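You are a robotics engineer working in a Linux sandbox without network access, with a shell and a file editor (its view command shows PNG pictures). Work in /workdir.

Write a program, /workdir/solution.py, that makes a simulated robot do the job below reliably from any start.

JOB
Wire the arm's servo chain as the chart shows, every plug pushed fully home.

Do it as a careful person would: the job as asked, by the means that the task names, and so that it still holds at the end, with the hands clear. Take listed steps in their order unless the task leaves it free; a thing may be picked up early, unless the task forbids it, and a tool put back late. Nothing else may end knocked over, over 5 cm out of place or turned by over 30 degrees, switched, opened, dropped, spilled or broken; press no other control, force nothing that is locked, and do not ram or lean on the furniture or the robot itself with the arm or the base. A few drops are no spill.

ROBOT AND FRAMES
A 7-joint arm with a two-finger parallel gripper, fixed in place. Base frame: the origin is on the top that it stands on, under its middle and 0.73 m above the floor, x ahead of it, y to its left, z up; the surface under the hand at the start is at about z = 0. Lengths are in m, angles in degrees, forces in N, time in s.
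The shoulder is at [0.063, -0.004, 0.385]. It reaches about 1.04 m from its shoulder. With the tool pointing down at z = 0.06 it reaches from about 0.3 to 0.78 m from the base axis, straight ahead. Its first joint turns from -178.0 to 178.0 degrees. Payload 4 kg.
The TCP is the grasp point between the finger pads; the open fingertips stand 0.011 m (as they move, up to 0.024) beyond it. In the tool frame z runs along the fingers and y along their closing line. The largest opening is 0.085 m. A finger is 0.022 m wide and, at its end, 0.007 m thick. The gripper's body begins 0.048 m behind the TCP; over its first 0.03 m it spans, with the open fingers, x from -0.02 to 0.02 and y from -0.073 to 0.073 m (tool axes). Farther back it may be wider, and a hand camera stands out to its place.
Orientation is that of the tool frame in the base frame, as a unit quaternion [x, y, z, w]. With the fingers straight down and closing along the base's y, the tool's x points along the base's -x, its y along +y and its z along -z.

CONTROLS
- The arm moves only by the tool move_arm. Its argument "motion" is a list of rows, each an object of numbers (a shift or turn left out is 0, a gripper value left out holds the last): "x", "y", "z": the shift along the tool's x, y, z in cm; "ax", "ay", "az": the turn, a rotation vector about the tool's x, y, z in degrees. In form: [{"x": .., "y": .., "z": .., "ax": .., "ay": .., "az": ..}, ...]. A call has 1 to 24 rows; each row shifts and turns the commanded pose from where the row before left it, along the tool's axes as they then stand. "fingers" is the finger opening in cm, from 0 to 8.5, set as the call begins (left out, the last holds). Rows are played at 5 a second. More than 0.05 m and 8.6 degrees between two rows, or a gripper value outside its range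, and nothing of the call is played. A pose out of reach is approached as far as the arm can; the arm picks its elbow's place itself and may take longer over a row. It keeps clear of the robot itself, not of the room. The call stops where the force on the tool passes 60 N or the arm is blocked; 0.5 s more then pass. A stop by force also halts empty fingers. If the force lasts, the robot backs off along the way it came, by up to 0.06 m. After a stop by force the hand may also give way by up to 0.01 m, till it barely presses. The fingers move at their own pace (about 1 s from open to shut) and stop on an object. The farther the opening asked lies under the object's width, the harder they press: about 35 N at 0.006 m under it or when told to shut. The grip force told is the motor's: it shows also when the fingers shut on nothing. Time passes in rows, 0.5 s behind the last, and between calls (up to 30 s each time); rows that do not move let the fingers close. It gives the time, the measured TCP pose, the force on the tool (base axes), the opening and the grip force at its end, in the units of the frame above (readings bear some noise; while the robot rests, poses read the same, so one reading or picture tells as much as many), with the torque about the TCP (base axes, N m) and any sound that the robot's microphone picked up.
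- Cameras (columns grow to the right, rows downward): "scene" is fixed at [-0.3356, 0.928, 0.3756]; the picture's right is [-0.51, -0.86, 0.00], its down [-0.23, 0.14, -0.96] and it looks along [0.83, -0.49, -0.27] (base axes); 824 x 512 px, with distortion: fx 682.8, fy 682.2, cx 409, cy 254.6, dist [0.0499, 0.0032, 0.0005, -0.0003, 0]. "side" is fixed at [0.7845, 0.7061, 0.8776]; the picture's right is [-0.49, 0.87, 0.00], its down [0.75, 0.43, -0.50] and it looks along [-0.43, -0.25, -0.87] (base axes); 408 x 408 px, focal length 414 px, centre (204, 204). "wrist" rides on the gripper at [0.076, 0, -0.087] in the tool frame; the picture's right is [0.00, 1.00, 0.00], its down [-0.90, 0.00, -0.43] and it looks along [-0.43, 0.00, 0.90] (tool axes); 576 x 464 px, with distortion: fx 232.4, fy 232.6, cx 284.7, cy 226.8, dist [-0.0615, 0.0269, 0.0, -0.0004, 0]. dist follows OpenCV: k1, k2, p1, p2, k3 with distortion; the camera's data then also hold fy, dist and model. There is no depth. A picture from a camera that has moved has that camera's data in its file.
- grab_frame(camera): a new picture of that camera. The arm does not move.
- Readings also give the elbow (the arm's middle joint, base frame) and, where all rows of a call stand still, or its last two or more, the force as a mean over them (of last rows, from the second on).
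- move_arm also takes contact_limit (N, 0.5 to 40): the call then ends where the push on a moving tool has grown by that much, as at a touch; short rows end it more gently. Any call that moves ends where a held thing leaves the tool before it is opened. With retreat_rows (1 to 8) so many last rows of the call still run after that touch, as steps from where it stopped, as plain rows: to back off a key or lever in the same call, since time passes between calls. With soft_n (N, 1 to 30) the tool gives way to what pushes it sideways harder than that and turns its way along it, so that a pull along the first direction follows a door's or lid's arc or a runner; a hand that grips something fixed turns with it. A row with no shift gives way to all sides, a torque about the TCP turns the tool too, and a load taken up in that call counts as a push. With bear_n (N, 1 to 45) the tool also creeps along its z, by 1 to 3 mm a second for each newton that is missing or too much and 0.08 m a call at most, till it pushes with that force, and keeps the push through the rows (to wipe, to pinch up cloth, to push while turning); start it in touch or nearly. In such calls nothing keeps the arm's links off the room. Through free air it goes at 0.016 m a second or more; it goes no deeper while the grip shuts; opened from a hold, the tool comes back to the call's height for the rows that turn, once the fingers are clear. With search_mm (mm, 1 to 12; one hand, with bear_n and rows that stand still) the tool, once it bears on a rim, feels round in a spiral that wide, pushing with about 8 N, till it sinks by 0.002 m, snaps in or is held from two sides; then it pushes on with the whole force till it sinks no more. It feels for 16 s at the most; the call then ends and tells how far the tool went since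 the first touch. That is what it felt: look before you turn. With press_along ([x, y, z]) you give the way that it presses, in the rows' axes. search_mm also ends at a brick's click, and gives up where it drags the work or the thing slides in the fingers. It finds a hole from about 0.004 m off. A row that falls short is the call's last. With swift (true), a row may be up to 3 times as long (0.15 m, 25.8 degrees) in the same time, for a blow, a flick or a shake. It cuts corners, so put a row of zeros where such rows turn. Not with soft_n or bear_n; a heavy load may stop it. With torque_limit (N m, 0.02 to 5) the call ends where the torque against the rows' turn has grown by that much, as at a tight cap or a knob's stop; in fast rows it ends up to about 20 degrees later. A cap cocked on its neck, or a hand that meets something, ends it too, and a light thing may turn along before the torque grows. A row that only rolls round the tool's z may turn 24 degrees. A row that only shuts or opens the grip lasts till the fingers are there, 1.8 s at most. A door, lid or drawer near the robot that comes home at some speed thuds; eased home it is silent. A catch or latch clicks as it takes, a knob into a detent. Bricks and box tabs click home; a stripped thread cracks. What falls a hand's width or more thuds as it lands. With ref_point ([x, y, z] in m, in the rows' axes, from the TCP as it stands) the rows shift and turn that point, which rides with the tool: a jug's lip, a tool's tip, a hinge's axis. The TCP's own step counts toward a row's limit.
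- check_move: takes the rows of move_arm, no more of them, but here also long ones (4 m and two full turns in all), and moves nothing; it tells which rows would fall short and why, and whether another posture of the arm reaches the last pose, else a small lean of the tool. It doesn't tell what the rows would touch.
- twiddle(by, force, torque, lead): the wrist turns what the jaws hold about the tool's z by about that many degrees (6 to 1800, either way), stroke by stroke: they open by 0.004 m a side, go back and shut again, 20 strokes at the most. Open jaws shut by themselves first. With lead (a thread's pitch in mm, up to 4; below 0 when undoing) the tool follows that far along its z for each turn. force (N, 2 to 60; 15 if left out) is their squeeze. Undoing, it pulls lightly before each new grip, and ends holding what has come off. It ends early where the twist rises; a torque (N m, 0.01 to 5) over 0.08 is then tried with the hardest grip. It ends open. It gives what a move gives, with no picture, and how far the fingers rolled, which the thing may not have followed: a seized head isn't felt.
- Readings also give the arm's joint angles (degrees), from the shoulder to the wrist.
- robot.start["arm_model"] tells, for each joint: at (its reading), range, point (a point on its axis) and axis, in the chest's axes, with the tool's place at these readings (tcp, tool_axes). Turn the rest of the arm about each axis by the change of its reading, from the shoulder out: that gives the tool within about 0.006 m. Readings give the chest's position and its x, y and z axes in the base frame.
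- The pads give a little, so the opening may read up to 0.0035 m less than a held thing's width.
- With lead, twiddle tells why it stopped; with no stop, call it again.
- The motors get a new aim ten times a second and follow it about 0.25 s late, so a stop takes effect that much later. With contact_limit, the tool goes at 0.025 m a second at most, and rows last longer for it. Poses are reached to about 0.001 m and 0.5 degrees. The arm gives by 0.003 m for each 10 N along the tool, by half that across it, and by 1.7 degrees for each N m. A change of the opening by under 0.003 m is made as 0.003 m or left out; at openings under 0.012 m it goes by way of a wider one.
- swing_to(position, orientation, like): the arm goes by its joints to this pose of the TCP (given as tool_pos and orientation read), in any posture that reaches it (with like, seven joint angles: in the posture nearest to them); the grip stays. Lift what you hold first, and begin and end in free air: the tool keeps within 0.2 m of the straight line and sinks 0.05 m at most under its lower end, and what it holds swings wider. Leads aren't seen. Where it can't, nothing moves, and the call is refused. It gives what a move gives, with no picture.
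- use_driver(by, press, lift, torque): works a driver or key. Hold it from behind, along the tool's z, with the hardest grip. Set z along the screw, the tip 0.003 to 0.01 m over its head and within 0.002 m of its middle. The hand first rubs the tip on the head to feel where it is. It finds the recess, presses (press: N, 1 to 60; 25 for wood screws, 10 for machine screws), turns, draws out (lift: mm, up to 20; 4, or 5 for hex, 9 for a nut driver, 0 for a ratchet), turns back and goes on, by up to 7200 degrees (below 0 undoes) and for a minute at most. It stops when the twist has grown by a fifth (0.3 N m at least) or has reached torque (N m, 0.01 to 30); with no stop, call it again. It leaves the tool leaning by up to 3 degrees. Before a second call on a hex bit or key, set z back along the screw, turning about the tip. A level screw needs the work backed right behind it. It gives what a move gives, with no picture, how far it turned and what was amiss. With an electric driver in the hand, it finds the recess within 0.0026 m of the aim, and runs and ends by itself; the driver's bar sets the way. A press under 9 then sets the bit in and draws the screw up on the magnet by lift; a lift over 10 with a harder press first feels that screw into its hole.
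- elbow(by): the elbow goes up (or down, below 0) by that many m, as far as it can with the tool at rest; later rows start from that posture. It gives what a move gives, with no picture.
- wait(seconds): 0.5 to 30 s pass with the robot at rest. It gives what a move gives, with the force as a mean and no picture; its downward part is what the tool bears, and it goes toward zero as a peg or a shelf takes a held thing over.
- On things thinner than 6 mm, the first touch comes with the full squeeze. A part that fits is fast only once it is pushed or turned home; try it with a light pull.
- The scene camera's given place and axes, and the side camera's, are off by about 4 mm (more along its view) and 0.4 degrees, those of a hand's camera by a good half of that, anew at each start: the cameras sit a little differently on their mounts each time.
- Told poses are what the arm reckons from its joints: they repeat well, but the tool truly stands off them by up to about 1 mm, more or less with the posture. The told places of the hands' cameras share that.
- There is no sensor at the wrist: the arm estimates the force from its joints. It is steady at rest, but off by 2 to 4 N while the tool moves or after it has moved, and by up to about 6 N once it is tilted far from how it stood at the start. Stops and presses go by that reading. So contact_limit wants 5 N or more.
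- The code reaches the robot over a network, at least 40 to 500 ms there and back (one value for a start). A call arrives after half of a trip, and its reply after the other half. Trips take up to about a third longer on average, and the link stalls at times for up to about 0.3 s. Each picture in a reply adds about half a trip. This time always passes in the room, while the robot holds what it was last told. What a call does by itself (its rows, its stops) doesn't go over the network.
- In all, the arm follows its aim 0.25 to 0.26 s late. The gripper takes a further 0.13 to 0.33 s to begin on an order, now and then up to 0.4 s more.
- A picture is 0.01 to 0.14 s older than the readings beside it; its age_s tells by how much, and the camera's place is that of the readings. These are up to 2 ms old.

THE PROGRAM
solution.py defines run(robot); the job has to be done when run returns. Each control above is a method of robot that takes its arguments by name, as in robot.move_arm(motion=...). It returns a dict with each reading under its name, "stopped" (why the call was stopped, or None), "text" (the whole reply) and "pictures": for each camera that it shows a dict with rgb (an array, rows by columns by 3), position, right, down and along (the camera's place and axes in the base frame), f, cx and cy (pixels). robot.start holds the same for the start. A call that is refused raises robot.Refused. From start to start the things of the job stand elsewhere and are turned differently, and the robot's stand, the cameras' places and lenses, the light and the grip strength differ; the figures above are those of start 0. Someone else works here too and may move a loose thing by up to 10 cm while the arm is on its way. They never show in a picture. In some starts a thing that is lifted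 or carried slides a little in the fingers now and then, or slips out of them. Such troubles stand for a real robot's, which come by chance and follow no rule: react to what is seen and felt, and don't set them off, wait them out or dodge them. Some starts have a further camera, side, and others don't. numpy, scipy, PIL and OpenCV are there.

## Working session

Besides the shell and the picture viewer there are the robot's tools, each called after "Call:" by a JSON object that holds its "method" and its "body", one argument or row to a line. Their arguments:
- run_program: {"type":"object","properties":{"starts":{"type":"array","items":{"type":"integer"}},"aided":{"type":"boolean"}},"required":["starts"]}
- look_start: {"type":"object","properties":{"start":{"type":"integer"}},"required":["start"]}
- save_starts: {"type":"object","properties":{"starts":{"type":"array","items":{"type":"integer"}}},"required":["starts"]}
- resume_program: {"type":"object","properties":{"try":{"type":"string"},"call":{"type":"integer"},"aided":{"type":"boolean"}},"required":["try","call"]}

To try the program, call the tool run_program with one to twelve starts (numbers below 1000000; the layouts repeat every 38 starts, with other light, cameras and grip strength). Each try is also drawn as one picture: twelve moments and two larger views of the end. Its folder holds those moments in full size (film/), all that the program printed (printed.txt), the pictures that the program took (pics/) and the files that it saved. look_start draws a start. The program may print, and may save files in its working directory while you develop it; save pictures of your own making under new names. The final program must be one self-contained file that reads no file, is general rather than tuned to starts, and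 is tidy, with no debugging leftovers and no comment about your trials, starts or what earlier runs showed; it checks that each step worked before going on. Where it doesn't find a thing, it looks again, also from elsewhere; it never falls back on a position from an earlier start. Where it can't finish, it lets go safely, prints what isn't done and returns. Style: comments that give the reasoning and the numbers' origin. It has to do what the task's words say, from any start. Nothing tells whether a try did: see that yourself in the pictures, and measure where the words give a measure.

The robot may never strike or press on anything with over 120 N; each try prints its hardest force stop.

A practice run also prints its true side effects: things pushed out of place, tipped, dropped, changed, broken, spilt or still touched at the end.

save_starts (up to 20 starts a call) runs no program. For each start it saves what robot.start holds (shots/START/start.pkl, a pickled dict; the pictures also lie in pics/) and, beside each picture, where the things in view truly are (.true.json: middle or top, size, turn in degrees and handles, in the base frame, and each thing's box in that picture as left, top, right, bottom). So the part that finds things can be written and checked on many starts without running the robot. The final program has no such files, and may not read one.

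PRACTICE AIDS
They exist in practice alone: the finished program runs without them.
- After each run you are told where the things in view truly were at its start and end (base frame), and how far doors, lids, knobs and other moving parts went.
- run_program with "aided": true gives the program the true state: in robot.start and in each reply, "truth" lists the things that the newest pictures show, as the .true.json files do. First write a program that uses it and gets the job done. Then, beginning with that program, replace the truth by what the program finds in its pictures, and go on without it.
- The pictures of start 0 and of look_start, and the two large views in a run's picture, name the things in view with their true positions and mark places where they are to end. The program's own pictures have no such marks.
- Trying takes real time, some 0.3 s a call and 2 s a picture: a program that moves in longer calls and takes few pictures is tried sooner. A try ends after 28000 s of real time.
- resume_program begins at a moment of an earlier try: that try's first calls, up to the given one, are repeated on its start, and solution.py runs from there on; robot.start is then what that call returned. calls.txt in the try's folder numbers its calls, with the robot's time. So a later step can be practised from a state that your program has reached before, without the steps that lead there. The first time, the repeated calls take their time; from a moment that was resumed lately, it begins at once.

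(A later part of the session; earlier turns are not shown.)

```bash
cd /workdir; sed -n 1,300p src/g_job.py
```

```text
# ---------------------------------------------------------------------------- the job

class Retry(Exception):
    """A step did not work out; the hand is empty, and a new look will tell how to go on."""


def read_rail(arm, rough, side):
    """Measure the rail from near by and work in its frame; the servos' numbers, or None."""
    arm.use_frame(rough)
    pictures = []
    for along, yaw in zip(np.linspace(0.06, 0.46, 5), side * np.radians([30, -30, 0, 30, -30])):
        # From 0.21 m, half way between above and in front.
        eye = (0, along, SOCKET_Z) + 0.21 * np.sqrt(0.5) * (heading(yaw) + UP)
        arm.move(arm.drawn_in(camera_pose(eye, yaw, np.radians(25))))
        pictures.append(arm.picture())
    measured = measure_rail(pictures, rough)
    if measured is None:
        return None
    arm.use_frame(measured[0])
    arm.mount = measured[1]
    return read_servo_numbers([View(picture, *measured) for picture in pictures])


def locate_rail(arm):
    """Find the rail, looking all round if need be, and return the servos' numbers."""
    views = [View(picture, on_hand=name == "wrist")
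             for name, picture in arm.robot.start["pictures"].items()]
    bearing, yaw = np.arctan2(arm.goal[1], arm.goal[0]), arm.goal[3]
    for attempt, swing in enumerate(np.radians([0, 0, 45, -45, -90, 90])):
        # At 0.33 m the fingers pass over the chart, which is 0.265 m high.
        high = shifted(arm.goal, max(0.33 - arm.goal[2], 0.0) * UP)
        arm.move(arm.drawn_in(high), fingers=WIDE_OPEN)
        if attempt:
            arm.use_frame(np.zeros(3))
            arm.move(np.array([*(0.5 * heading(bearing + swing) + 0.4 * UP), yaw + swing, 0, 0]))
            views.append(View(arm.picture()))
        guess = find_rail(views, least=0.15)
        if guess is None:
            continue
        # The hand comes down only once a picture of the whole rail from above bears the
        # guess out. There the rail scores 0.6 or more, and the chart 0.15 at the most.
        side = (-1) ** attempt
        arm.use_frame(guess)
        arm.move(arm.drawn_in(camera_pose((0.09, 0.18 + 0.07 * side, 0.41))))
        arm.raise_elbow()
        views.append(View(arm.picture()))
        rough = find_rail(views[-1:], least=0.4)
        numbers = None if rough is None else read_rail(arm, rough, side)
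        if numbers is not None:
            return numbers
    raise Trouble("the rail's sockets or the servos' numbers could not be made out")


def connections(numbers):
    """The chart's leads, for servos that stand in this order: name, colour and two sockets."""
    inlet = {number: BUS_SOCKET + 1 + 2 * place for place, number in enumerate(numbers)}
    chart = [("battery DC to controller DC", "red", DC_SOCKETS),
             ("BUS to 1 IN", "white", (BUS_SOCKET, inlet[1]))]
    for number in (1, 2, 3):
        name = f"{number} OUT to {number + 1} IN"
        chart.append((name, "white", (inlet[number] + 1, inlet[number + 1])))
    return chart


def socket_ends(lead, sockets):
    """Which plug goes to which socket, so that the loop between them is not twisted."""
    steps = np.diff(lead.cable, axis=0)
    angles = np.unwrap(np.arctan2(steps[:, 1], steps[:, 0]))
    # From the first socket along the rail, a loop turns left by half a turn.
    # Where the cable is nearly straight, the plugs' places along the rail decide.
    leftwards = angles[-1] - angles[0] + 3 * (lead.plugs[1].pose[1] - lead.plugs[0].pose[1])
    return list(zip(lead.plugs, sorted(sockets, reverse=bool(leftwards < 0))))


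def left_behind(mate, socket):
    """How a plug will lie once the other end of its lead is in this socket.

    It slides a little towards the rail and turns its tail to the top of the loop, which
    is about half a cable's length out.
    """
    x, y = 0.85 * mate.pose[0], mate.pose[1]
    yaw = np.arctan2(0.6 * (SOCKET_Y[socket] - y), max(0.17 - x, 0.01))
    return Plug(mate.colour, np.array([x, y, BODY_HALF[2], yaw, 0, 0]))


@dataclass
class Seat:
    """A plug that has snapped into its socket."""
    plug: Plug
    hold: np.ndarray  # the tool's pose that pushed it home
    gap: float = 0.0  # by how much it seems to stand out
    undisturbed: bool = True  # no lead was handled since it was last pushed

    @property
    def looks_home(self):
        """Glare adds up to 3.5 mm to the gap; the last of the way is told by feel alone."""
        return self.gap < 0.004


class Job:
    """Looks, decides on one step, does it, and looks again, till the chain is wired."""

    # The hand camera's place and the hand's pitch in degrees: a row straight over the
    # sockets and a row over the bench's edge, so that most places are seen from three sides.
    SURVEY = [(0.05, 0.04, 0.30, -10), (0.24, 0.13, 0.32, -3), (0.05, 0.26, 0.30, -10),
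              (0.24, 0.39, 0.32, -3), (0.05, 0.48, 0.30, -10)]
    GUARD = 8  # N: above the force reading's drift, and about what pulls a plug out
    ON_SIDE = 0.01545  # the fingers read 15.9 mm across an upright plug, 15.0 on its side
    OVER_PLUG = 0.017 * UP  # lifts the fingertips from a hold to above a lying plug
    PATIENCE = 14  # steps in a row that bring no further plug home: four rounds of tries

    def __init__(self, arm, chart):
        self.arm, self.chart = arm, chart
        self.partner = {a: b for _, _, pair in chart for a, b in (pair, pair[::-1])}
        self.seats = {}  # by socket, in the order that they were filled
        self.joined = set()  # sockets that were seen to have one cable with their partner
        self.plugs, self.leads, self.views = [], [], []  # as of the last survey
        self.tries = collections.Counter()  # by socket: all steps taken for it
        self.picks = collections.Counter()  # by socket: picks since its plug was last shifted
        self.swung = set()  # leads whose loop was laid aside, by their place in the row

    # -- looking

    def survey(self):
        """Find all five leads anew; if one is missing, look again from between the places."""
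        arm, findings = self.arm, []
        for offset in ((0, 0, 0), (0.05, 0.07, -0.03), (0.02, -0.08, -0.02)):
            views = []
            for *eye, pitch in self.SURVEY if arm.goal[1] < RAIL_MIDDLE else self.SURVEY[::-1]:
                pose = arm.drawn_in(camera_pose(np.add(eye, offset), 0.0, np.radians(pitch)))
                arm.move(pose, fingers=WIDE_OPEN)
                views.append(arm.look())
            plugs, leads = [], []
            for colour in NOSE:
                evidence = Evidence(views, colour)
                if not findings:
                    self.check_seats(evidence)
                seated = [seat.plug for seat in self.seats.values() if seat.plug.colour == colour]
                count = sum(kind == colour for _, kind, _ in self.chart)
                found, paired = find_leads(evidence, seated, self.leads, count)
                plugs += found
                leads += paired
            missing = len(self.chart) - len(leads) + (self.mismatched(leads) is not None)
            costs = [lead.cost for lead in leads] + [2.5 * UNPAIRED] * missing
            findings.append((sum(costs), plugs, leads, views))
            if max(costs) < 2 * UNPAIRED:
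                break
        _, self.plugs, self.leads, self.views = min(findings, key=lambda finding: finding[0])
        self.joined &= set(self.seats)
        for _, _, pair in self.chart:
            if any(lead.sockets == set(pair) for lead in self.leads):
                self.joined.update(pair)

    def check_seats(self, evidence):
        """Note how far each seated plug stands out, and forget those that have come out."""
        for socket, seat in list(self.seats.items()):
            plug = seat.plug
            if plug.colour == evidence.colour:
                outline = Outline(evidence, plug.pose[:3], 0.0007)
                seat.gap = standing_out(evidence, plug)
                # The contrast is 0.55 to 0.95 with a plug, and about 0 without.
                if outline.contrast(shifted(plug.pose, (seat.gap, 0, 0))) < 0.3:
                    print(f"The plug has come out of socket {socket}.")
                    del self.seats[socket]

    def mismatched(self, leads):
        """The later of two seats that should be joined but hold two different leads, or None."""
        halves = [lead.sockets for lead in leads]
        for socket in reversed(self.seats):
            if {socket} in halves and {self.partner[socket]} in halves:
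                return self.seats[socket]
        return None

    def around(self, *own):
        return Surroundings(self.plugs, self.leads, *own)

    def look_closely(self, plug, pose):
        """The plug as two near views show it; the second is from over the grasp's pose."""
        arm, axes = self.arm, tool_axes(pose)
        over = shifted(pose, -0.085 * axes[:, 2])  # the open fingers stay above the modules
        asides = [shifted(over, side * axes[:, 1] + 0.015 * UP) for side in (-0.06, 0.06)]
        arm.move(arm.drawn_in(min(asides, key=arm.overreach)))
        arm.raise_elbow()
        views = [arm.look()]
        arm.move(arm.drawn_in(over))
        views.append(arm.look())
        near, both = (Outline(Evidence(some, plug.colour), plug.pose[:3], 0.001)
                      for some in (views, views + self.views))
        found = both.plug_near(plug.pose)
        if near.contrast(found.pose) < 0.5 or np.linalg.norm((found.pose - plug.pose)[:2]) > 0.006:
            raise Retry("the plug is no longer where it was seen")
        return found

    # -- handling

    def hover(self, grasp):
        """Go to above a grasp, clear of the modules and the loops."""
        self.arm.move(self.arm.drawn_in(shifted(grasp.pose, 0.12 * UP)))
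        self.arm.raise_elbow()

    def take(self, grasp):
        """Close the fingers at the grasp, and check by their opening what they hold."""
        arm, way = self.arm, grasp.way_in
        back = -tool_axes(grasp.pose)[:, 2]
        arm.move(shifted(way[0], 0.075 * back), fingers=grasp.opening, rest=2)
        landed = arm.move(*way, contact_limit=10)
        if landed:
            arm.grip(0.0)
        # The pads give by up to 3.5 mm, and a cable caught beside the thing adds 4 mm.
        if not landed or not grasp.width - 0.0035 < arm.opening < grasp.width + 0.003:
            way_back = (shifted(pose, self.OVER_PLUG) for pose in (arm.goal, way[0]))
            self.let_go(grasp.opening, *way_back)
            raise Retry("the fingers did not close on the lead alone")

    def expect_plug(self, otherwise):
        """Check that a plug is still between the fingers."""
        if abs(self.arm.opening - PLUG_WIDTH) > 0.003:
            self.let_go(NARROW)
            raise Retry(otherwise)

    def let_go(self, opening, *way_out):
        """Open no wider than needed, go this way, and then leave along the fingers.

        A cable that is bent round a finger clings to it and would tear its plugs out.
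        If the hand feels one, it gives way to its pull till the cable falls off.
        """
        arm = self.arm
        arm.grip(opening)
        arm.move(*way_out, contact_limit=self.GUARD)
        low = arm.goal
        for _ in range(4):
            idle = arm.force
            clear = shifted(low, (low[2] - CLEAR_HEIGHT) * tool_axes(low)[:, 2])
            if arm.move(clear, contact_limit=self.GUARD):
                return
            pull = (arm.force - idle) * (1, 1, 0)
            low = shifted(low, 0.03 * pull / max(np.linalg.norm(pull), 1.0))
            low[[0, 2]] = np.maximum(low[[0, 2]], 0.05)  # off the seated plugs and the bench
            arm.move(low, contact_limit=self.GUARD)
        raise Trouble("the hand is caught in a cable")

    def lay_aside(self, grasp, end, lift):
        """Lift a part of a lead over what lies under or beside it, and lay it down at the end."""
        self.hover(grasp)
        self.take(grasp)
        way = (shifted(pose, lift * UP) for pose in (grasp.pose, end))
        self.arm.move(*way, shifted(end, 0.002 * UP), contact_limit=self.GUARD)
        self.let_go(grasp.opening)

    def shift(self, lead, plug):
        """Unhook a plug, or else drag it along the bench, so that it can be picked."""
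        arm, around = self.arm, self.around(plug)
        plan = plan_unhooking(arm, self.plugs, self.leads, plug)
        # A crossing may be seen wrongly time after time, so every third step is a drag.
        if plan is not None and self.tries.total() % 3:
            self.lay_aside(*plan, UNHOOKING_LIFT)
            return
        plan = plan_shift(arm, around, lead, plug, free_places(arm, around, lead, plug))
        if plan is None:
            raise Retry("no way to get at the plug")
        grasp, end = plan
        self.hover(grasp)
        self.take(grasp)
        way = (shifted(pose, 0.002 * UP) for pose in (grasp.pose, end))
        arm.move(*way, contact_limit=self.GUARD)
        # A plug that its cable turns back may jam between jaws that open only a little.
        wider = [opening for opening in (0.038, 0.048) if around.hard_gap(end, opening) > 0]
        # Back the same way, just over the plug, so that any cable pushed along lies slack again.
        way_back = [shifted(pose, self.OVER_PLUG)
                    for pose in (arm.goal, grasp.pose, grasp.way_in[0])]
        self.let_go(max([grasp.opening] + wider), *way_back)

    def plug_in(self, lead, seen, socket):
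        """Take a loose plug to a socket and push it home; if it is hemmed in, only shift it."""
        arm, around = self.arm, self.around(seen)
        # After two failures the same grasp is unlikely to do better.
        grasp = plan_pick(arm, around, seen, socket) if self.picks[socket] < 2 else None
        if grasp is not None:
            self.picks[socket] += 1
            plug = self.look_closely(seen, grasp.pose)
            grasp = plan_pick(arm, around, plug, socket)
        if grasp is None:
            self.picks[socket] = 0
            self.shift(lead, seen)
            return
        seat = seat_pose(arm, around, plug, grasp.pose, socket)
        self.take(grasp)
        # The plug lies in the hand as the hand really stood, but centred between the pads.
        missed = (arm.pose - grasp.pose)[:3] @ tool_axes(grasp.pose) * (1, 0, 1)
        seat = shifted(seat, tool_axes(seat) @ missed)
        # Out as the jaws came in, but never nose first, and back from under any cable.
        tail = heading(plug.pose[3])
        out = grasp.entry - min(grasp.entry @ tail, 0.0) * tail
        free = shifted(grasp.pose, out + around.over_nose(plug, out) * tail + 0.001 * UP)
        free = arm.drawn_in(free)
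        front = shifted(seat, (NOSE[plug.colour] + 0.012, 0, 0))
        rise = around.carry_height(free, front)
        way_out = [grasp.way_in[1], shifted(grasp.pose, out), free,
```

```bash
cd /workdir; sed -n 300,600p src/g_job.py
```

```text
        way_out = [grasp.way_in[1], shifted(grasp.pose, out), free,
                   shifted(free, max(rise - plug.pose[2] - out[2], 0) * UP)]
        if plug.colour == "white" and arm.opening < self.ON_SIDE:
            self.turn_over(lead, plug, grasp.pose, way_out)
            raise Retry("the plug lay on its side")
        over_front = shifted(front, (rise - SOCKET_Z) * UP)
        carried = arm.move(*way_out, over_front, front, contact_limit=self.GUARD)
        self.expect_plug("the plug slipped out of the fingers")
        seat = self.push_home(seat, socket, plug.colour, around) if carried else None
        if seat is not None:
            self.seats[socket] = Seat(seated_plug(plug.colour, socket, seat[5]), seat)
            self.let_go(NARROW)
            return
        # Lay it back where it was, to take it afresh.
        above = arm.goal.copy()
        above[2] = max(above[2], way_out[-1][2])
        arm.move(above, way_out[-1], shifted(free, -out[2] * UP), contact_limit=self.GUARD)
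        self.let_go(grasp.opening)
        raise Retry("the plug did not go in as it was held" if carried else "the cable was caught")

    def turn_over(self, lead, plug, hold, way_out):
        """Right a held plug that lay on its side, as it does where its loop stands on edge.

        Drawn away from its mate the loop lies flat, and let go just over the bench the
        plug follows it. Which side is its top does not show, so the hand leans by turns.
        """
        arm, mate = self.arm, lead.mate(plug)
        ends = []
        for cost, moved in free_places(arm, self.around(plug), lead, plug):
            apart = min(np.linalg.norm(moved.pose[:2] - mate.pose[:2]), 0.12)
            ends.append((cost - 15 * apart, carried_to(hold, plug, moved)))
        end = min(ends, key=lambda end: end[0], default=(0.0, hold))[1]
        roll = np.radians(30) * (-1) ** self.tries.total()
        low = arm.drawn_in(hand_pose(fingertips(end) + 0.014 * UP, end[3], end[4], roll, NARROW))
        over = np.array([*low[:2], way_out[-1][2], *low[3:]])
        arm.move(*way_out, over, low, contact_limit=self.GUARD)
        self.let_go(0.04)

    def push_home(self, seat, socket, colour, around):
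        """Push the held plug in till it snaps; the pose that did it, or None with it drawn back."""
        arm, nose = self.arm, NOSE[colour]
        tip = socket_point(socket) - (nose, 0, 0)
        # The socket takes a nose that is up to 2 mm off and 4 degrees askew.
        offsets = ((0, 0), (0, 0), (0, 0.003), (0, -0.003), (0.002, 0), (-0.002, 0))
        for attempt, offset in enumerate(offsets):
            if attempt == 1:
                seat = self.square_up(seat, socket, around)
            aim = shifted(seat, (0, *offset))
            before = shifted(aim, (nose + 0.005, 0, 0))
            arm.move(before, step=0.01)
            aim[1:3] += (arm.goal - arm.pose)[1:3]  # against the cable's pull
            outcome, gap = self.press(aim, nose, rim=nose - 0.0022)
            # A plug that is tilted in the fingers wedges; rocked the right way it slides on.
            for pitch in np.radians([6, -6, 12]):
                if outcome == "stuck":
                    outcome, gap = self.press(rocked(aim, tip, pitch), gap)
            if outcome == "stuck" and nose - gap > 0.008:
                outcome, gap = self.press_afresh(seat, gap)
            if outcome == "home":
                return seat
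            arm.move(before, step=0.008)
            if outcome == "slid" or (outcome == "stuck" and attempt):
                break
        return None

    def square_up(self, seat, socket, around):
        """Press the plug flat on the bench, as it may have tilted or slid in the fingers.

        Returns the pose that seats it as it then lies in the hand.
        """
        arm, low = self.arm, plan_squaring(self.arm, around, seat, socket)
        if low is None:
            return seat
        high = shifted(low, (SOCKET_Z + 0.004 - BODY_HALF[2]) * UP)
        arm.move(high, contact_limit=self.GUARD)
        arm.move(low, step=0.01, contact_limit=15)
        arm.grip(arm.opening - 0.0022)  # a seventh of the full squeeze lets it turn in the pads
        arm.move(shifted(low, -0.0035 * UP), step=0.004, pressing=True)
        arm.grip(0.0)
        seat = shifted(seat, tool_axes(seat) @ tool_axes(low).T @ UP * (arm.pose[2] - low[2]))
        arm.move(high, shifted(seat, (0.03, 0, 0)), step=0.02)
        self.expect_plug("the plug slipped out of the fingers")
        return seat

    def press(self, seat, gap, rim=np.inf):
        """Push ever harder over this gap to the seat and ease off; the outcome and the gap left.

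        The plug ends "home", "blocked" with a gap over `rim`, "stuck" inside the socket,
        or it has "slid" back between the pads.
        """
        arm, outcome = self.arm, "stuck"
        idle = arm.force[0]
        goal = shifted(seat, (gap, 0, 0))
        # A plug needs up to 24 N and some friction; from about 30 N on it slides in the pads.
        for wanted in (13, 18, 23, 27, 30):
            # The arm gives 0.7 mm and tips by 0.09 degrees for each N.
            goal[0] -= 0.0007 * max(wanted - (arm.force[0] - idle), 2)
            goal[4] = seat[4] + np.radians(0.09) * wanted * (wanted > 13)
            arm.move(goal.copy(), step=0.004, pressing=True)
            gap = arm.pose[0] - seat[0]
            if arm.hears("snap"):
                outcome = "home"
            elif arm.force[0] - idle > 13 and gap > rim:
                outcome = "blocked"
            elif gap < -0.003:
                outcome = "slid"
            if outcome != "stuck":
                break
        arm.move(shifted(seat, (gap, 0, 0)), step=0.005, pressing=True)
        return outcome, gap

    def press_afresh(self, seat, gap):
        """Let go of a plug that is in deep enough to stay, hold it anew and press again."""
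        arm, gap = self.arm, max(gap, 0.003)
        arm.grip(PLUG_WIDTH + 0.004)
        arm.move(shifted(seat, (gap, 0, 0)), step=0.005)
        arm.grip(0.0)
        self.expect_plug("the plug fell out of the socket")
        return self.press(seat, gap)

    def take_seated(self, seat):
        """Hold a plug that is in its socket."""
        hold = Grasp(shifted(seat.hold, (seat.gap, 0, 0)), NARROW, PLUG_WIDTH, 0.0, np.zeros(3))
        grasp = self.around(seat.plug).entered(self.arm, hold, SOCKET_Z + BODY_HALF[2])
        if grasp.cost == np.inf:
            grasp = hold  # the touch stops the hand if there is no room
        self.hover(grasp)
        self.take(grasp)

    def push_again(self, seat):
        """Push a plug that may have been drawn out a little; it snaps, or was home already."""
        seat.undisturbed = True
        self.take_seated(seat)
        self.press(seat.hold, seat.gap)
        self.let_go(NARROW)

    def pull_out(self, seat):
        """Draw a plug out of its socket and lay it down in front."""
        self.take_seated(seat)
        out = shifted(self.arm.goal, (0.04, 0, 0))
        self.arm.move(out, step=0.008)
        del self.seats[seat.plug.socket]
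        down = shifted(out, (0.02, 0, BODY_HALF[2] + 0.003 - SOCKET_Z))
        self.arm.move(down, contact_limit=self.GUARD)
        self.let_go(NARROW)

    # -- deciding

    def open_ends(self):
        """For each lead that is not wired yet: it, and its loose plugs with their sockets."""
        for lead in self.leads:
            if len(lead.sockets) == 1:
                seated, loose = sorted(lead.plugs, key=lambda plug: plug.socket is None)
                if self.partner[seated.socket] not in self.seats:
                    yield lead, [(loose, self.partner[seated.socket])]
        for colour in NOSE:
            leads = [lead for lead in self.leads
                     if lead.plugs[0].colour == colour and not lead.sockets]
            pairs = [pair for _, kind, pair in self.chart
                     if kind == colour and self.seats.keys().isdisjoint(pair)]
            # The white leads are all alike, so each goes to the sockets that it lies nearest to.
            ways = np.subtract.outer([sum(plug.pose[1] for plug in lead.plugs) for lead in leads],
                                     [SOCKET_Y[list(pair)].sum() for pair in pairs])
            for i, j in zip(*optimize.linear_sum_assignment(ways ** 2)):
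                yield leads[i], socket_ends(leads[i], pairs[j])

    def next_swing(self):
        """A lead drags along what lies on it, so crossed loops are parted before the wiring.

        Returns the hold and the end pose of the next swing, or None. Each lead is swung once.
        """
        plans = []
        for place, lead in enumerate(sorted(self.leads, key=lambda lead: lead.middle[1])):
            others = [other for other in self.leads if other is not lead]
            if not self.seats and place not in self.swung and any(map(lead.crosses, others)):
                plan = plan_swing(self.arm, Surroundings(self.plugs, others, *lead.plugs), lead)
                if plan is not None and plan[0] < 1.0:
                    plans.append((*plan, place))
        if not plans:
            return None
        _, grasp, end, place = min(plans, key=lambda plan: plan[0])
        self.swung.add(place)
        return grasp, end

    def next_move(self):
        """The lead, plug and socket to go on with.

        The chart says what is joined to what, not when. So a begun lead is finished, and
        of the others one comes first whose loop will not lie over loose plugs. Each plug
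        so covered costs 1, and the other costs are weighed against that.
        """
        def effort(around, plug, socket):
            grasp = plan_pick(self.arm, around, plug, socket)
            return 2.0 if grasp is None else min(grasp.cost, 2.0)

        choices = []
        for lead, ends in self.open_ends():
            others = [other for other in self.leads if other is not lead]
            loose = np.array([plug.pose[1] for other in others for plug in other.plugs
                              if plug.socket is None])
            # Of leads that still lie across each other, the one with the shorter way goes first.
            crossed = any(lead.crosses(other) for other in others if not other.sockets)
            dragging = crossed * max(abs(plug.pose[1] - SOCKET_Y[socket]) for plug, socket in ends)
            for (plug, socket), (mate, last) in zip(ends, ends[::-1]):
                low, high = sorted(SOCKET_Y[[socket, self.partner[socket]]])
                # The jaws need 30 mm beside a plug.
                cost = ramp(np.minimum(loose - low, high - loose), -0.03, 0.01).sum()
                cost += 0.3 * effort(self.around(plug), plug, socket)
                cost += 0.4 * max(self.tries[socket] - 1, 0)  # a shift and a pick are usual
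                if mate is plug:
                    cost -= 2.0
                else:
                    # Once the lead is tied, its second plug is hard to shift.
                    plugs = self.plugs + [seated_plug(plug.colour, socket)]
                    then = Surroundings(plugs, self.leads, plug, mate)
                    cost += 0.6 * max(effort(then, second, last)
                                      for second in (mate, left_behind(mate, socket)))
                    # The first plug must not end over the second, nor pass it and twist the loop.
                    apart = (mate.pose[1] - SOCKET_Y[socket]) * np.sign(last - socket)
                    cost += ramp(apart, 0.055, 0.025) + ramp(apart, 0.0, -0.02) - apart
                    cost += 12 * dragging
                choices.append((cost, lead, plug, socket))
        if not choices:
            raise Retry("a lead was not found")
        return min(choices, key=lambda choice: choice[0])[1:]

    def faults(self):
        """What is not as the chart shows, in words."""
        faults = []
        for name, _, pair in self.chart:
            if not self.seats.keys() >= set(pair):
                faults.append(f"{name} is not plugged in")
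            elif not all(self.seats[socket].looks_home for socket in pair):
                faults.append(f"a plug of {name} is not fully home")
            elif not self.joined >= set(pair):
                faults.append(f"the cable of {name} could not be followed from end to end")
        return faults

    def disturbed(self):
        return [seat for _, seat in sorted(self.seats.items()) if not seat.undisturbed]

    def step(self):
        """Mend what has come loose or is wrong, or else see to the next plug."""
        proud = [seat for seat in self.seats.values() if not seat.looks_home]
        wrong = self.mismatched(self.leads)
        if proud and not proud[0].undisturbed:
            self.push_again(proud[0])
        elif proud or wrong is not None:
            self.pull_out(wrong or proud[0])
        elif (swing := self.next_swing()) is not None:
            self.lay_aside(*swing, lift=0.01)  # just off the cable under it
        elif not self.faults():
            # A tug on a cable can draw a plug out by 1 mm, which is too little to be seen.
            for seat in self.disturbed():
                self.push_again(seat)
        else:
            lead, plug, socket = self.next_move()
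            for seat in self.seats.values():
                seat.undisturbed = False
            self.tries[socket] += 1
            self.plug_in(lead, plug, socket)

    def work(self):
        most, setbacks = 0, 0
        self.survey()
        while setbacks < self.PATIENCE and (self.faults() or self.disturbed()):
            try:
                self.step()
            except Retry as reason:
                print(f"Looking again: {reason}.")
            self.survey()
            setbacks = 0 if len(self.seats) > most else setbacks + 1
            most = max(most, len(self.seats))


def run(robot):
    arm, job = Arm(robot), None
    try:
        job = Job(arm, connections(locate_rail(arm)))
        job.work()
    except (Trouble, robot.Refused) as reason:
        print(f"Stopped: {reason}.")
        arm.withdraw()
    faults = job.faults() if job else ["nothing is wired"]
    print(f"Not done: {'; '.join(faults)}." if faults else "The chain is wired, all plugs home.")
```

Call:
{"method": "run_program", "body": {
  "starts": [229,192,160,173,176,186,188,187,164,181,190,184]
}}

```text
start 229: the program ran to its end; ended at 933 s after 428 calls; force stops 0; side effects: none; picture: runs/043_start229/film.png
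truly, at the start (base frame, m): power lead middle [0.606, 0.488, 0.003]; power plug middle [0.575, 0.387, 0.008], turned 150.0 degrees; power plug middle [0.534, 0.411, 0.008], turned 150.0 degrees; bus lead middle [0.439, 0.51, 0.004]; bus plug middle [0.477, 0.409, 0.008], turned -175.0 degrees; bus plug middle [0.426, 0.404, 0.008], turned -171.0 degrees; bus lead middle [0.396, 0.521, 0.004]; bus plug middle [0.371, 0.416, 0.008], turned 151.0 degrees; bus plug middle [0.327, 0.44, 0.008], turned 160.0 degrees; bus lead middle [0.168, 0.523, 0.003]; bus plug middle [0.244, 0.446, 0.008], turned -148.0 degrees; bus plug middle [0.203, 0.421, 0.008], turned -148.0 degrees; bus lead middle [0.08, 0.553, 0.003]; bus plug middle [0.112, 0.451, 0.008], turned -176.0 degrees; bus plug middle [0.064, 0.447, 0.008], turned -176.0 degrees; wiring chart middle [0.353, 0.092, 0.133], turned 176.0 degrees
truly, at the end (base frame, m): power lead middle [0.551, 0.427, 0.022]; power plug middle [0.595, 0.327, 0.042], turned 180.0 degrees; power plug middle [0.507, 0.327, 0.042], turned -180.0 degrees; bus lead middle [0.38, 0.42, 0.026]; bus plug middle [0.473, 0.325, 0.042], turned -180.0 degrees; bus plug middle [0.297, 0.325, 0.042], turned 180.0 degrees; bus lead middle [0.32, 0.409, 0.026]; bus plug middle [0.399, 0.325, 0.042], turned -180.0 degrees; bus plug middle [0.263, 0.325, 0.042], turned 180.0 degrees; bus lead middle [0.28, 0.42, 0.022]; bus plug middle [0.365, 0.326, 0.042], turned -180.0 degrees; bus plug middle [0.195, 0.325, 0.042], turned -180.0 degrees; bus lead middle [0.127, 0.428, 0.022]; bus plug middle [0.161, 0.325, 0.042], turned -180.0 degrees; bus plug middle [0.093, 0.325, 0.042], turned -180.0 degrees; target cube middle [0.79, 0.281, 0.016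], turned -165.0 degrees
The chain is wired, all plugs home.

start 192: the program ran to its end; ended at 1226 s after 508 calls; force stops 0; side effects: none; picture: runs/043_start192/film.png
truly, at the start (base frame, m): power lead middle [0.62, -0.047, 0.003]; power plug middle [0.519, -0.014, 0.008], turned 59.0 degrees; power plug middle [0.544, 0.027, 0.008], turned 59.0 degrees; bus lead middle [0.667, 0.115, 0.003]; bus plug middle [0.562, 0.136, 0.008], turned 66.0 degrees; bus plug middle [0.581, 0.18, 0.008], turned 66.0 degrees; bus lead middle [0.614, 0.325, 0.004]; bus plug middle [0.513, 0.277, 0.008], turned 107.0 degrees; bus plug middle [0.513, 0.319, 0.008], turned 108.0 degrees; bus lead middle [0.587, 0.385, 0.004]; bus plug middle [0.479, 0.392, 0.008], turned 76.0 degrees; bus plug middle [0.493, 0.432, 0.008], turned 76.0 degrees; bus lead middle [0.659, 0.593, 0.003]; bus plug middle [0.591, 0.509, 0.008], turned 128.0 degrees; bus plug middle [0.562, 0.547, 0.008], turned 128.0 degrees; wiring chart middle [0.246, 0.181, 0.133], turned 88.0 degrees
truly, at the end (base frame, m): power lead middle [0.527, 0.049, 0.022]; power plug middle [0.427, 0.005, 0.042], turned 90.0 degrees; power plug middle [0.427, 0.093, 0.042], turned 90.0 degrees; bus lead middle [0.519, 0.213, 0.021]; bus plug middle [0.425, 0.127, 0.042], turned 90.0 degrees; bus plug middle [0.426, 0.303, 0.042], turned 90.0 degrees; bus lead middle [0.524, 0.271, 0.023]; bus plug middle [0.425, 0.201, 0.042], turned 90.0 degrees; bus plug middle [0.425, 0.337, 0.042], turned 90.0 degrees; bus lead middle [0.52, 0.323, 0.023]; bus plug middle [0.425, 0.235, 0.042], turned 90.0 degrees; bus plug middle [0.425, 0.405, 0.042], turned 90.0 degrees; bus lead middle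 [0.528, 0.472, 0.022]; bus plug middle [0.425, 0.439, 0.042], turned 90.0 degrees; bus plug middle [0.425, 0.507, 0.042], turned 90.0 degrees; wiring chart middle [0.246, 0.181, 0.133], turned 88.0 degrees
Looking again: the plug slipped out of the fingers.
The chain is wired, all plugs home.

start 160: the program ran to its end; ended at 949 s after 434 calls; force stops 0; side effects: none; picture: runs/043_start160/film.png
truly, at the start (base frame, m): power lead middle [0.576, 0.021, 0.003]; power plug middle [0.472, 0.007, 0.008], turned 85.0 degrees; power plug middle [0.476, 0.054, 0.008], turned 85.0 degrees; bus lead middle [0.616, 0.16, 0.003]; bus plug middle [0.509, 0.157, 0.008], turned 79.0 degrees; bus plug middle [0.518, 0.204, 0.008], turned 79.0 degrees; bus lead middle [0.608, 0.241, 0.003]; bus plug middle [0.502, 0.262, 0.008], turned 66.0 degrees; bus plug middle [0.522, 0.305, 0.008], turned 66.0 degrees; bus lead middle [0.58, 0.438, 0.004]; bus plug middle [0.502, 0.364, 0.008], turned 120.0 degrees; bus plug middle [0.478, 0.405, 0.008], turned 120.0 degrees; bus lead middle [0.634, 0.488, 0.003]; bus plug middle [0.531, 0.46, 0.008], turned 92.0 degrees; bus plug middle [0.529, 0.508, 0.008], turned 92.0 degrees; target cube middle [0.557, -0.19, 0.016], turned 87.0 degrees
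truly, at the end (base frame, m): power lead middle [0.527, 0.049, 0.022]; power plug middle [0.427, 0.005, 0.042], turned 90.0 degrees; power plug middle [0.427, 0.093, 0.042], turned 90.0 degrees; bus lead middle [0.52, 0.216, 0.025]; bus plug middle [0.426, 0.127, 0.042], turned 90.0 degrees; bus plug middle [0.425, 0.303, 0.042], turned 90.0 degrees; bus lead middle [0.524, 0.27, 0.022]; bus plug middle [0.425, 0.201, 0.042], turned 90.0 degrees; bus plug middle [0.425, 0.337, 0.042], turned 90.0 degrees; bus lead middle [0.521, 0.319, 0.024]; bus plug middle [0.425, 0.235, 0.042], turned 90.0 degrees; bus plug middle [0.425, 0.405, 0.042], turned 90.0 degrees; bus lead middle [0.527, 0.47, 0.022]; bus plug middle [0.425, 0.439, 0.042], turned 90.0 degrees; bus plug middle [0.425, 0.507, 0.042], turned 90.0 degrees; wiring chart middle [0.243, 0.184, 0.133], turned 93.0 degrees
The chain is wired, all plugs home.

start 173: the program ran to its end; ended at 962 s after 476 calls; force stops 0; side effects: none; picture: runs/043_start173/film.png
truly, at the start (base frame, m): power lead middle [0.578, 0.056, 0.004]; power plug middle [0.489, -0.003, 0.008], turned 111.0 degrees; power plug middle [0.474, 0.04, 0.008], turned 110.0 degrees; bus lead middle [0.609, 0.117, 0.004]; bus plug middle [0.505, 0.127, 0.008], turned 71.0 degrees; bus plug middle [0.514, 0.173, 0.008], turned 72.0 degrees; bus lead middle [0.577, 0.262, 0.003]; bus plug middle [0.47, 0.261, 0.008], turned 77.0 degrees; bus plug middle [0.48, 0.308, 0.008], turned 77.0 degrees; bus lead middle [0.588, 0.49, 0.003]; bus plug middle [0.517, 0.41, 0.008], turned 126.0 degrees; bus plug middle [0.489, 0.449, 0.008], turned 126.0 degrees; bus lead middle [0.595, 0.59, 0.003]; bus plug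 middle [0.503, 0.534, 0.008], turned 108.0 degrees; bus plug middle [0.488, 0.58, 0.008], turned 108.0 degrees; target cube middle [0.557, -0.19, 0.016], turned 87.0 degrees
truly, at the end (base frame, m): power lead middle [0.527, 0.049, 0.022]; power plug middle [0.427, 0.005, 0.042], turned 90.0 degrees; power plug middle [0.427, 0.093, 0.042], turned 90.0 degrees; bus lead middle [0.521, 0.215, 0.025]; bus plug middle [0.426, 0.127, 0.042], turned 90.0 degrees; bus plug middle [0.426, 0.303, 0.042], turned 90.0 degrees; bus lead middle [0.524, 0.269, 0.022]; bus plug middle [0.426, 0.201, 0.042], turned 90.0 degrees; bus plug middle [0.425, 0.337, 0.042], turned 90.0 degrees; bus lead middle [0.521, 0.319, 0.024]; bus plug middle [0.425, 0.235, 0.042], turned 90.0 degrees; bus plug middle [0.426, 0.405, 0.042], turned 89.0 degrees; bus lead middle [0.528, 0.473, 0.022]; bus plug middle [0.425, 0.439, 0.042], turned 90.0 degrees; bus plug middle [0.425, 0.507, 0.042], turned 90.0 degrees; target cube middle [0.381, -0.19, 0.016], turned 105.0 degrees
The chain is wired, all plugs home.

start 176: the program ran to its end; ended at 934 s after 452 calls; force stops 0; side effects: none; picture: runs/043_start176/film.png
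truly, at the start (base frame, m): power lead middle [0.574, 0.308, 0.004]; power plug middle [0.532, 0.209, 0.008], turned 143.0 degrees; power plug middle [0.495, 0.241, 0.008], turned 144.0 degrees; bus lead middle [0.526, 0.365, 0.005]; bus plug middle [0.434, 0.312, 0.008], turned 109.0 degrees; bus plug middle [0.418, 0.358, 0.008], turned 106.0 degrees; bus lead middle [0.406, 0.425, 0.003]; bus plug middle [0.322, 0.358, 0.008], turned 116.0 degrees; bus plug middle [0.301, 0.402, 0.008], turned 116.0 degrees; bus lead middle [0.343, 0.598, 0.003]; bus plug middle [0.278, 0.513, 0.008], turned 130.0 degrees; bus plug middle [0.247, 0.55, 0.008], turned 130.0 degrees; bus lead middle [0.162, 0.63, 0.003]; bus plug middle [0.105, 0.539, 0.008], turned 135.0 degrees; bus plug middle [0.071, 0.573, 0.008], turned 135.0 degrees; target cube middle [0.67, 0.118, 0.016], turned 132.0 degrees
truly, at the end (base frame, m): power lead middle [0.48, 0.266, 0.022]; power plug middle [0.44, 0.164, 0.042], turned 135.0 degrees; power plug middle [0.378, 0.226, 0.042], turned 135.0 degrees; bus lead middle [0.357, 0.379, 0.025]; bus plug middle [0.352, 0.25, 0.042], turned 136.0 degrees; bus plug middle [0.228, 0.374, 0.042], turned 135.0 degrees; bus lead middle [0.322, 0.419, 0.022]; bus plug middle [0.3, 0.302, 0.042], turned 135.0 degrees; bus plug middle [0.204, 0.398, 0.042], turned 135.0 degrees; bus lead middle [0.284, 0.453, 0.024]; bus plug middle [0.276, 0.326, 0.042], turned 135.0 degrees; bus plug middle [0.156, 0.446, 0.042], turned 135.0 degrees; bus lead middle [0.18, 0.566, 0.022]; bus plug middle [0.132, 0.47, 0.042], turned 135.0 degrees; bus plug middle [0.084, 0.518, 0.042], turned 135.0 degrees; wiring chart middle [0.134, 0.204, 0.133], turned 139.0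 degrees
Looking again: the fingers did not close on the lead alone.
The chain is wired, all plugs home.

start 186: the program ran to its end; ended at 1724 s after 712 calls; force stops 0; side effects: none; picture: runs/043_start186/film.png
truly, at the start (base frame, m): power lead middle [0.646, -0.036, 0.003]; power plug middle [0.545, -0.008, 0.008], turned 61.0 degrees; power plug middle [0.568, 0.035, 0.008], turned 61.0 degrees; bus lead middle [0.634, 0.195, 0.003]; bus plug middle [0.552, 0.125, 0.008], turned 118.0 degrees; bus plug middle [0.53, 0.168, 0.008], turned 118.0 degrees; bus lead middle [0.574, 0.3, 0.003]; bus plug middle [0.468, 0.281, 0.008], turned 87.0 degrees; bus plug middle [0.471, 0.329, 0.008], turned 87.0 degrees; bus lead middle [0.574, 0.467, 0.004]; bus plug middle [0.484, 0.404, 0.008], turned 112.0 degrees; bus plug middle [0.47, 0.45, 0.008], turned 113.0 degrees; bus lead middle [0.622, 0.535, 0.004]; bus plug middle [0.522, 0.516, 0.008], turned 82.0 degrees; bus plug middle [0.514, 0.552, 0.008], turned 96.0 degrees; wiring chart middle [0.22, 0.322, 0.133], turned 93.0 degrees
truly, at the end (base frame, m): power lead middle [0.527, 0.049, 0.022]; power plug middle [0.427, 0.005, 0.042], turned 90.0 degrees; power plug middle [0.427, 0.093, 0.042], turned 89.0 degrees; bus lead middle [0.52, 0.215, 0.024]; bus plug middle [0.425, 0.127, 0.042], turned 90.0 degrees; bus plug middle [0.426, 0.303, 0.042], turned 90.0 degrees; bus lead middle [0.524, 0.269, 0.022]; bus plug middle [0.426, 0.201, 0.042], turned 90.0 degrees; bus plug middle [0.425, 0.337, 0.042], turned 90.0 degrees; bus lead middle [0.513, 0.34, 0.026]; bus plug middle [0.425, 0.235, 0.042], turned 90.0 degrees; bus plug middle [0.426, 0.405, 0.042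], turned 90.0 degrees; bus lead middle [0.517, 0.454, 0.022]; bus plug middle [0.426, 0.439, 0.042], turned 90.0 degrees; bus plug middle [0.425, 0.507, 0.042], turned 90.0 degrees; target cube middle [0.381, -0.19, 0.016], turned 105.0 degrees
Looking again: the fingers did not close on the lead alone.
Looking again: the fingers did not close on the lead alone.
Looking again: the fingers did not close on the lead alone.
Looking again: the fingers did not close on the lead alone.
Looking again: the fingers did not close on the lead alone.
Looking again: the fingers did not close on the lead alone.
The chain is wired, all plugs home.

start 188: the program ran to its end; ended at 863 s after 435 calls; force stops 0; side effects: none; picture: runs/043_start188/film.png
truly, at the start (base frame, m): power lead middle [0.629, -0.009, 0.003]; power plug middle [0.529, 0.025, 0.008], turned 58.0 degrees; power plug middle [0.554, 0.066, 0.008], turned 58.0 degrees; bus lead middle [0.568, 0.099, 0.003]; bus plug middle [0.46, 0.077, 0.008], turned 78.0 degrees; bus plug middle [0.47, 0.124, 0.008], turned 78.0 degrees; bus lead middle [0.579, 0.303, 0.004]; bus plug middle [0.479, 0.261, 0.008], turned 99.0 degrees; bus plug middle [0.472, 0.309, 0.008], turned 100.0 degrees; bus lead middle [0.642, 0.32, 0.003]; bus plug middle [0.547, 0.368, 0.008], turned 49.0 degrees; bus plug middle [0.577, 0.407, 0.008], turned 51.0 degrees; bus lead middle [0.578, 0.508, 0.003]; bus plug middle [0.477, 0.544, 0.008], turned 57.0 degrees; bus plug middle [0.503, 0.585, 0.008], turned 57.0 degrees; wiring chart middle [0.254, 0.207, 0.133], turned 90.0 degrees
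truly, at the end (base frame, m): power lead middle [0.527, 0.049, 0.022]; power plug middle [0.427, 0.005, 0.042], turned 90.0 degrees; power plug middle [0.427, 0.093, 0.042], turned 89.0 degrees; bus lead middle [0.519, 0.223, 0.025]; bus plug middle [0.425, 0.127, 0.042], turned 90.0 degrees; bus plug middle [0.425, 0.303, 0.042], turned 90.0 degrees; bus lead middle [0.524, 0.269, 0.022]; bus plug middle [0.425, 0.201, 0.042], turned 90.0 degrees; bus plug middle [0.425, 0.337, 0.042], turned 90.0 degrees; bus lead middle [0.52, 0.32, 0.022]; bus plug middle [0.425, 0.235, 0.042], turned 90.0 degrees; bus plug middle [0.425, 0.405, 0.042], turned 90.0 degrees; bus lead middle [0.528, 0.472, 0.022]; bus plug middle [0.425, 0.439, 0.042], turned 90.0 degrees; bus plug middle [0.425, 0.507, 0.042], turned 90.0 degrees; wiring chart middle [0.254, 0.207, 0.133], turned 90.0 degrees
The chain is wired, all plugs home.

start 187: the program ran to its end; ended at 1217 s after 502 calls; force stops 0; side effects: none; picture: runs/043_start187/film.png
truly, at the start (base frame, m): power lead middle [0.663, 0.091, 0.003]; power plug middle [0.586, 0.018, 0.008], turned 120.0 degrees; power plug middle [0.562, 0.06, 0.008], turned 120.0 degrees; bus lead middle [0.572, 0.092, 0.003]; bus plug middle [0.471, 0.064, 0.008], turned 55.0 degrees; bus plug middle [0.499, 0.103, 0.008], turned 55.0 degrees; bus lead middle [0.565, 0.235, 0.003]; bus plug middle [0.459, 0.216, 0.008], turned 87.0 degrees; bus plug middle [0.461, 0.264, 0.008], turned 87.0 degrees; bus lead middle [0.582, 0.469, 0.004]; bus plug middle [0.49, 0.418, 0.008], turned 104.0 degrees; bus plug middle [0.473, 0.462, 0.008], turned 106.0 degrees; bus lead middle [0.613, 0.51, 0.018]; bus plug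 middle [0.513, 0.537, 0.009], turned -12.0 degrees; bus plug middle [0.528, 0.572, 0.008], turned 141.0 degrees; target cube middle [0.557, -0.19, 0.016], turned 87.0 degrees
truly, at the end (base frame, m): power lead middle [0.527, 0.049, 0.022]; power plug middle [0.427, 0.005, 0.042], turned 90.0 degrees; power plug middle [0.427, 0.093, 0.042], turned 90.0 degrees; bus lead middle [0.513, 0.234, 0.025]; bus plug middle [0.425, 0.127, 0.042], turned 90.0 degrees; bus plug middle [0.425, 0.303, 0.042], turned 90.0 degrees; bus lead middle [0.522, 0.254, 0.025]; bus plug middle [0.425, 0.201, 0.042], turned 90.0 degrees; bus plug middle [0.425, 0.337, 0.042], turned 90.0 degrees; bus lead middle [0.52, 0.312, 0.024]; bus plug middle [0.425, 0.235, 0.042], turned 90.0 degrees; bus plug middle [0.425, 0.405, 0.042], turned 90.0 degrees; bus lead middle [0.528, 0.473, 0.022]; bus plug middle [0.426, 0.439, 0.042], turned 91.0 degrees; bus plug middle [0.425, 0.507, 0.042], turned 90.0 degrees; target cube middle [0.381, -0.19, 0.016], turned 105.0 degrees
Looking again: the fingers did not close on the lead alone.
The chain is wired, all plugs home.

start 164: the program ran to its end; ended at 1032 s after 470 calls; force stops 0; side effects: none; picture: runs/043_start164/film.png
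truly, at the start (base frame, m): power lead middle [0.569, 0.547, 0.004]; power plug middle [0.559, 0.444, 0.008], turned 162.0 degrees; power plug middle [0.514, 0.456, 0.008], turned 159.0 degrees; bus lead middle [0.521, 0.47, 0.003]; bus plug middle [0.496, 0.365, 0.008], turned 154.0 degrees; bus plug middle [0.453, 0.386, 0.008], turned 154.0 degrees; bus lead middle [0.308, 0.53, 0.003]; bus plug middle [0.312, 0.423, 0.008], turned 169.0 degrees; bus plug middle [0.265, 0.432, 0.008], turned 169.0 degrees; bus lead middle [0.201, 0.493, 0.003]; bus plug middle [0.2, 0.386, 0.008], turned 167.0 degrees; bus plug middle [0.154, 0.397, 0.008], turned 167.0 degrees; bus lead middle [0.111, 0.619, 0.002]; bus plug middle [0.14, 0.516, 0.008], turned -177.0 degrees; bus plug middle [0.092, 0.514, 0.008], turned -177.0 degrees; wiring chart middle [0.359, 0.12, 0.133], turned 173.0 degrees
truly, at the end (base frame, m): power lead middle [0.552, 0.427, 0.022]; power plug middle [0.595, 0.327, 0.042], turned -180.0 degrees; power plug middle [0.507, 0.327, 0.042], turned -180.0 degrees; bus lead middle [0.384, 0.42, 0.026]; bus plug middle [0.473, 0.326, 0.042], turned -179.0 degrees; bus plug middle [0.297, 0.325, 0.042], turned -180.0 degrees; bus lead middle [0.331, 0.424, 0.022]; bus plug middle [0.399, 0.325, 0.042], turned -180.0 degrees; bus plug middle [0.263, 0.326, 0.042], turned -180.0 degrees; bus lead middle [0.28, 0.421, 0.024]; bus plug middle [0.365, 0.325, 0.042], turned -180.0 degrees; bus plug middle [0.195, 0.325, 0.042], turned -180.0 degrees; bus lead middle [0.127, 0.428, 0.022]; bus plug middle [0.161, 0.325, 0.042], turned -180.0 degrees; bus plug middle [0.093, 0.325, 0.042], turned -180.0 degrees; wiring chart middle [0.359, 0.12, 0.133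], turned 173.0 degrees
The chain is wired, all plugs home.

start 181: the program ran to its end; ended at 933 s after 460 calls; force stops 0; side effects: none; picture: runs/043_start181/film.png
truly, at the start (base frame, m): power lead middle [0.537, 0.701, 0.003]; power plug middle [0.571, 0.603, 0.008], turned 180.0 degrees; power plug middle [0.521, 0.595, 0.008], turned -172.0 degrees; bus lead middle [0.526, 0.611, 0.003]; bus plug middle [0.521, 0.503, 0.008], turned 164.0 degrees; bus plug middle [0.475, 0.516, 0.008], turned 165.0 degrees; bus lead middle [0.312, 0.599, 0.003]; bus plug middle [0.339, 0.506, 0.008], turned -160.0 degrees; bus plug middle [0.294, 0.489, 0.008], turned -160.0 degrees; bus lead middle [0.269, 0.664, 0.003]; bus plug middle [0.256, 0.557, 0.008], turned 160.0 degrees; bus plug middle [0.211, 0.573, 0.008], turned 160.0 degrees; bus lead middle [0.164, 0.565, 0.003]; bus plug middle [0.198, 0.463, 0.008], turned -174.0 degrees; bus plug middle [0.151, 0.459, 0.008], turned -174.0 degrees; wiring chart middle [0.414, 0.226, 0.133], turned 173.0 degrees
truly, at the end (base frame, m): power lead middle [0.55, 0.527, 0.022]; power plug middle [0.595, 0.428, 0.042], turned 180.0 degrees; power plug middle [0.507, 0.428, 0.042], turned 178.0 degrees; bus lead middle [0.391, 0.52, 0.025]; bus plug middle [0.473, 0.426, 0.042], turned -180.0 degrees; bus plug middle [0.297, 0.426, 0.042], turned 180.0 degrees; bus lead middle [0.346, 0.521, 0.021]; bus plug middle [0.399, 0.426, 0.042], turned 180.0 degrees; bus plug middle [0.263, 0.426, 0.042], turned -180.0 degrees; bus lead middle [0.28, 0.521, 0.023]; bus plug middle [0.365, 0.426, 0.042], turned -180.0 degrees; bus plug middle [0.195, 0.426, 0.042], turned 179.0 degrees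; bus lead middle [0.127, 0.528, 0.022]; bus plug middle [0.161, 0.426, 0.042], turned -180.0 degrees; bus plug middle [0.093, 0.426, 0.042], turned 180.0 degrees; wiring chart middle [0.414, 0.226, 0.133], turned 173.0 degrees
The chain is wired, all plugs home.

start 190: the program ran to its end; ended at 876 s after 417 calls; force stops 0; side effects: none; picture: runs/043_start190/film.png
truly, at the start (base frame, m): power lead middle [0.614, 0.551, 0.003]; power plug middle [0.598, 0.446, 0.008], turned 158.0 degrees; power plug middle [0.553, 0.464, 0.008], turned 158.0 degrees; bus lead middle [0.427, 0.568, 0.003]; bus plug middle [0.458, 0.465, 0.008], turned -176.0 degrees; bus plug middle [0.41, 0.462, 0.008], turned -176.0 degrees; bus lead middle [0.328, 0.503, 0.003]; bus plug middle [0.357, 0.399, 0.008], turned -177.0 degrees; bus plug middle [0.309, 0.397, 0.008], turned -177.0 degrees; bus lead middle [0.181, 0.55, 0.004]; bus plug middle [0.208, 0.446, 0.008], turned -178.0 degrees; bus plug middle [0.159, 0.444, 0.008], turned -179.0 degrees; bus lead middle [0.137, 0.473, 0.003]; bus plug middle [0.192, 0.38, 0.008], turned -164.0 degrees; bus plug middle [0.146, 0.366, 0.008], turned -162.0 degrees; ballast slug middle [-0.135, 0.395, 0.015], turned 90.0 degrees
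truly, at the end (base frame, m): power lead middle [0.551, 0.427, 0.022]; power plug middle [0.595, 0.327, 0.042], turned 180.0 degrees; power plug middle [0.507, 0.327, 0.042], turned 179.0 degrees; bus lead middle [0.385, 0.42, 0.024]; bus plug middle [0.473, 0.325, 0.042], turned -180.0 degrees; bus plug middle [0.297, 0.326, 0.042], turned 180.0 degrees; bus lead middle [0.331, 0.424, 0.022]; bus plug middle [0.399, 0.325, 0.042], turned -180.0 degrees; bus plug middle [0.263, 0.325, 0.042], turned -180.0 degrees; bus lead middle [0.281, 0.421, 0.025]; bus plug middle [0.365, 0.325, 0.042], turned -180.0 degrees; bus plug middle [0.195, 0.326, 0.042], turned 179.0 degrees; bus lead middle [0.127, 0.428, 0.023]; bus plug middle [0.161, 0.325, 0.042], turned -180.0 degrees; bus plug middle [0.093, 0.325, 0.042], turned 180.0 degrees; target cube middle [0.79, 0.281, 0.016], turned -165.0 degrees
The chain is wired, all plugs home.

start 184: the program ran to its end; ended at 830 s after 423 calls; force stops 0; side effects: none; picture: runs/043_start184/film.png
truly, at the start (base frame, m): power lead middle [0.942, -0.063, 0.003]; power plug middle [0.87, -0.14, 0.008], turned 124.0 degrees; power plug middle [0.843, -0.1, 0.008], turned 124.0 degrees; bus lead middle [0.848, 0.084, 0.003]; bus plug middle [0.765, 0.016, 0.008], turned 116.0 degrees; bus plug middle [0.744, 0.059, 0.008], turned 116.0 degrees; bus lead middle [0.749, 0.105, 0.003]; bus plug middle [0.657, 0.049, 0.008], turned 109.0 degrees; bus plug middle [0.642, 0.095, 0.008], turned 109.0 degrees; bus lead middle [0.619, 0.235, 0.003]; bus plug middle [0.56, 0.145, 0.008], turned 134.0 degrees; bus plug middle [0.527, 0.18, 0.008], turned 134.0 degrees; bus lead middle [0.638, 0.334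, 0.003]; bus plug middle [0.563, 0.258, 0.008], turned 123.0 degrees; bus plug middle [0.537, 0.298, 0.008], turned 123.0 degrees; ballast slug middle [0.325, 0.375, 0.015], turned 45.0 degrees
truly, at the end (base frame, m): power lead middle [0.833, -0.088, 0.022]; power plug middle [0.794, -0.189, 0.042], turned 135.0 degrees; power plug middle [0.731, -0.127, 0.042], turned 135.0 degrees; bus lead middle [0.71, 0.025, 0.024]; bus plug middle [0.706, -0.104, 0.042], turned 135.0 degrees; bus plug middle [0.581, 0.02, 0.042], turned 135.0 degrees; bus lead middle [0.675, 0.066, 0.022]; bus plug middle [0.653, -0.052, 0.042], turned 135.0 degrees; bus plug middle [0.557, 0.044, 0.042], turned 135.0 degrees; bus lead middle [0.637, 0.099, 0.025]; bus plug middle [0.63, -0.028, 0.042], turned 135.0 degrees; bus plug middle [0.509, 0.092, 0.042], turned 135.0 degrees; bus lead middle [0.534, 0.213, 0.022]; bus plug middle [0.485, 0.116, 0.042], turned 135.0 degrees; bus plug middle [0.437, 0.164, 0.042], turned 135.0 degrees; target cube middle [0.899, -0.36, 0.016], turned 150.0 degrees
The chain is wired, all plugs home.
```

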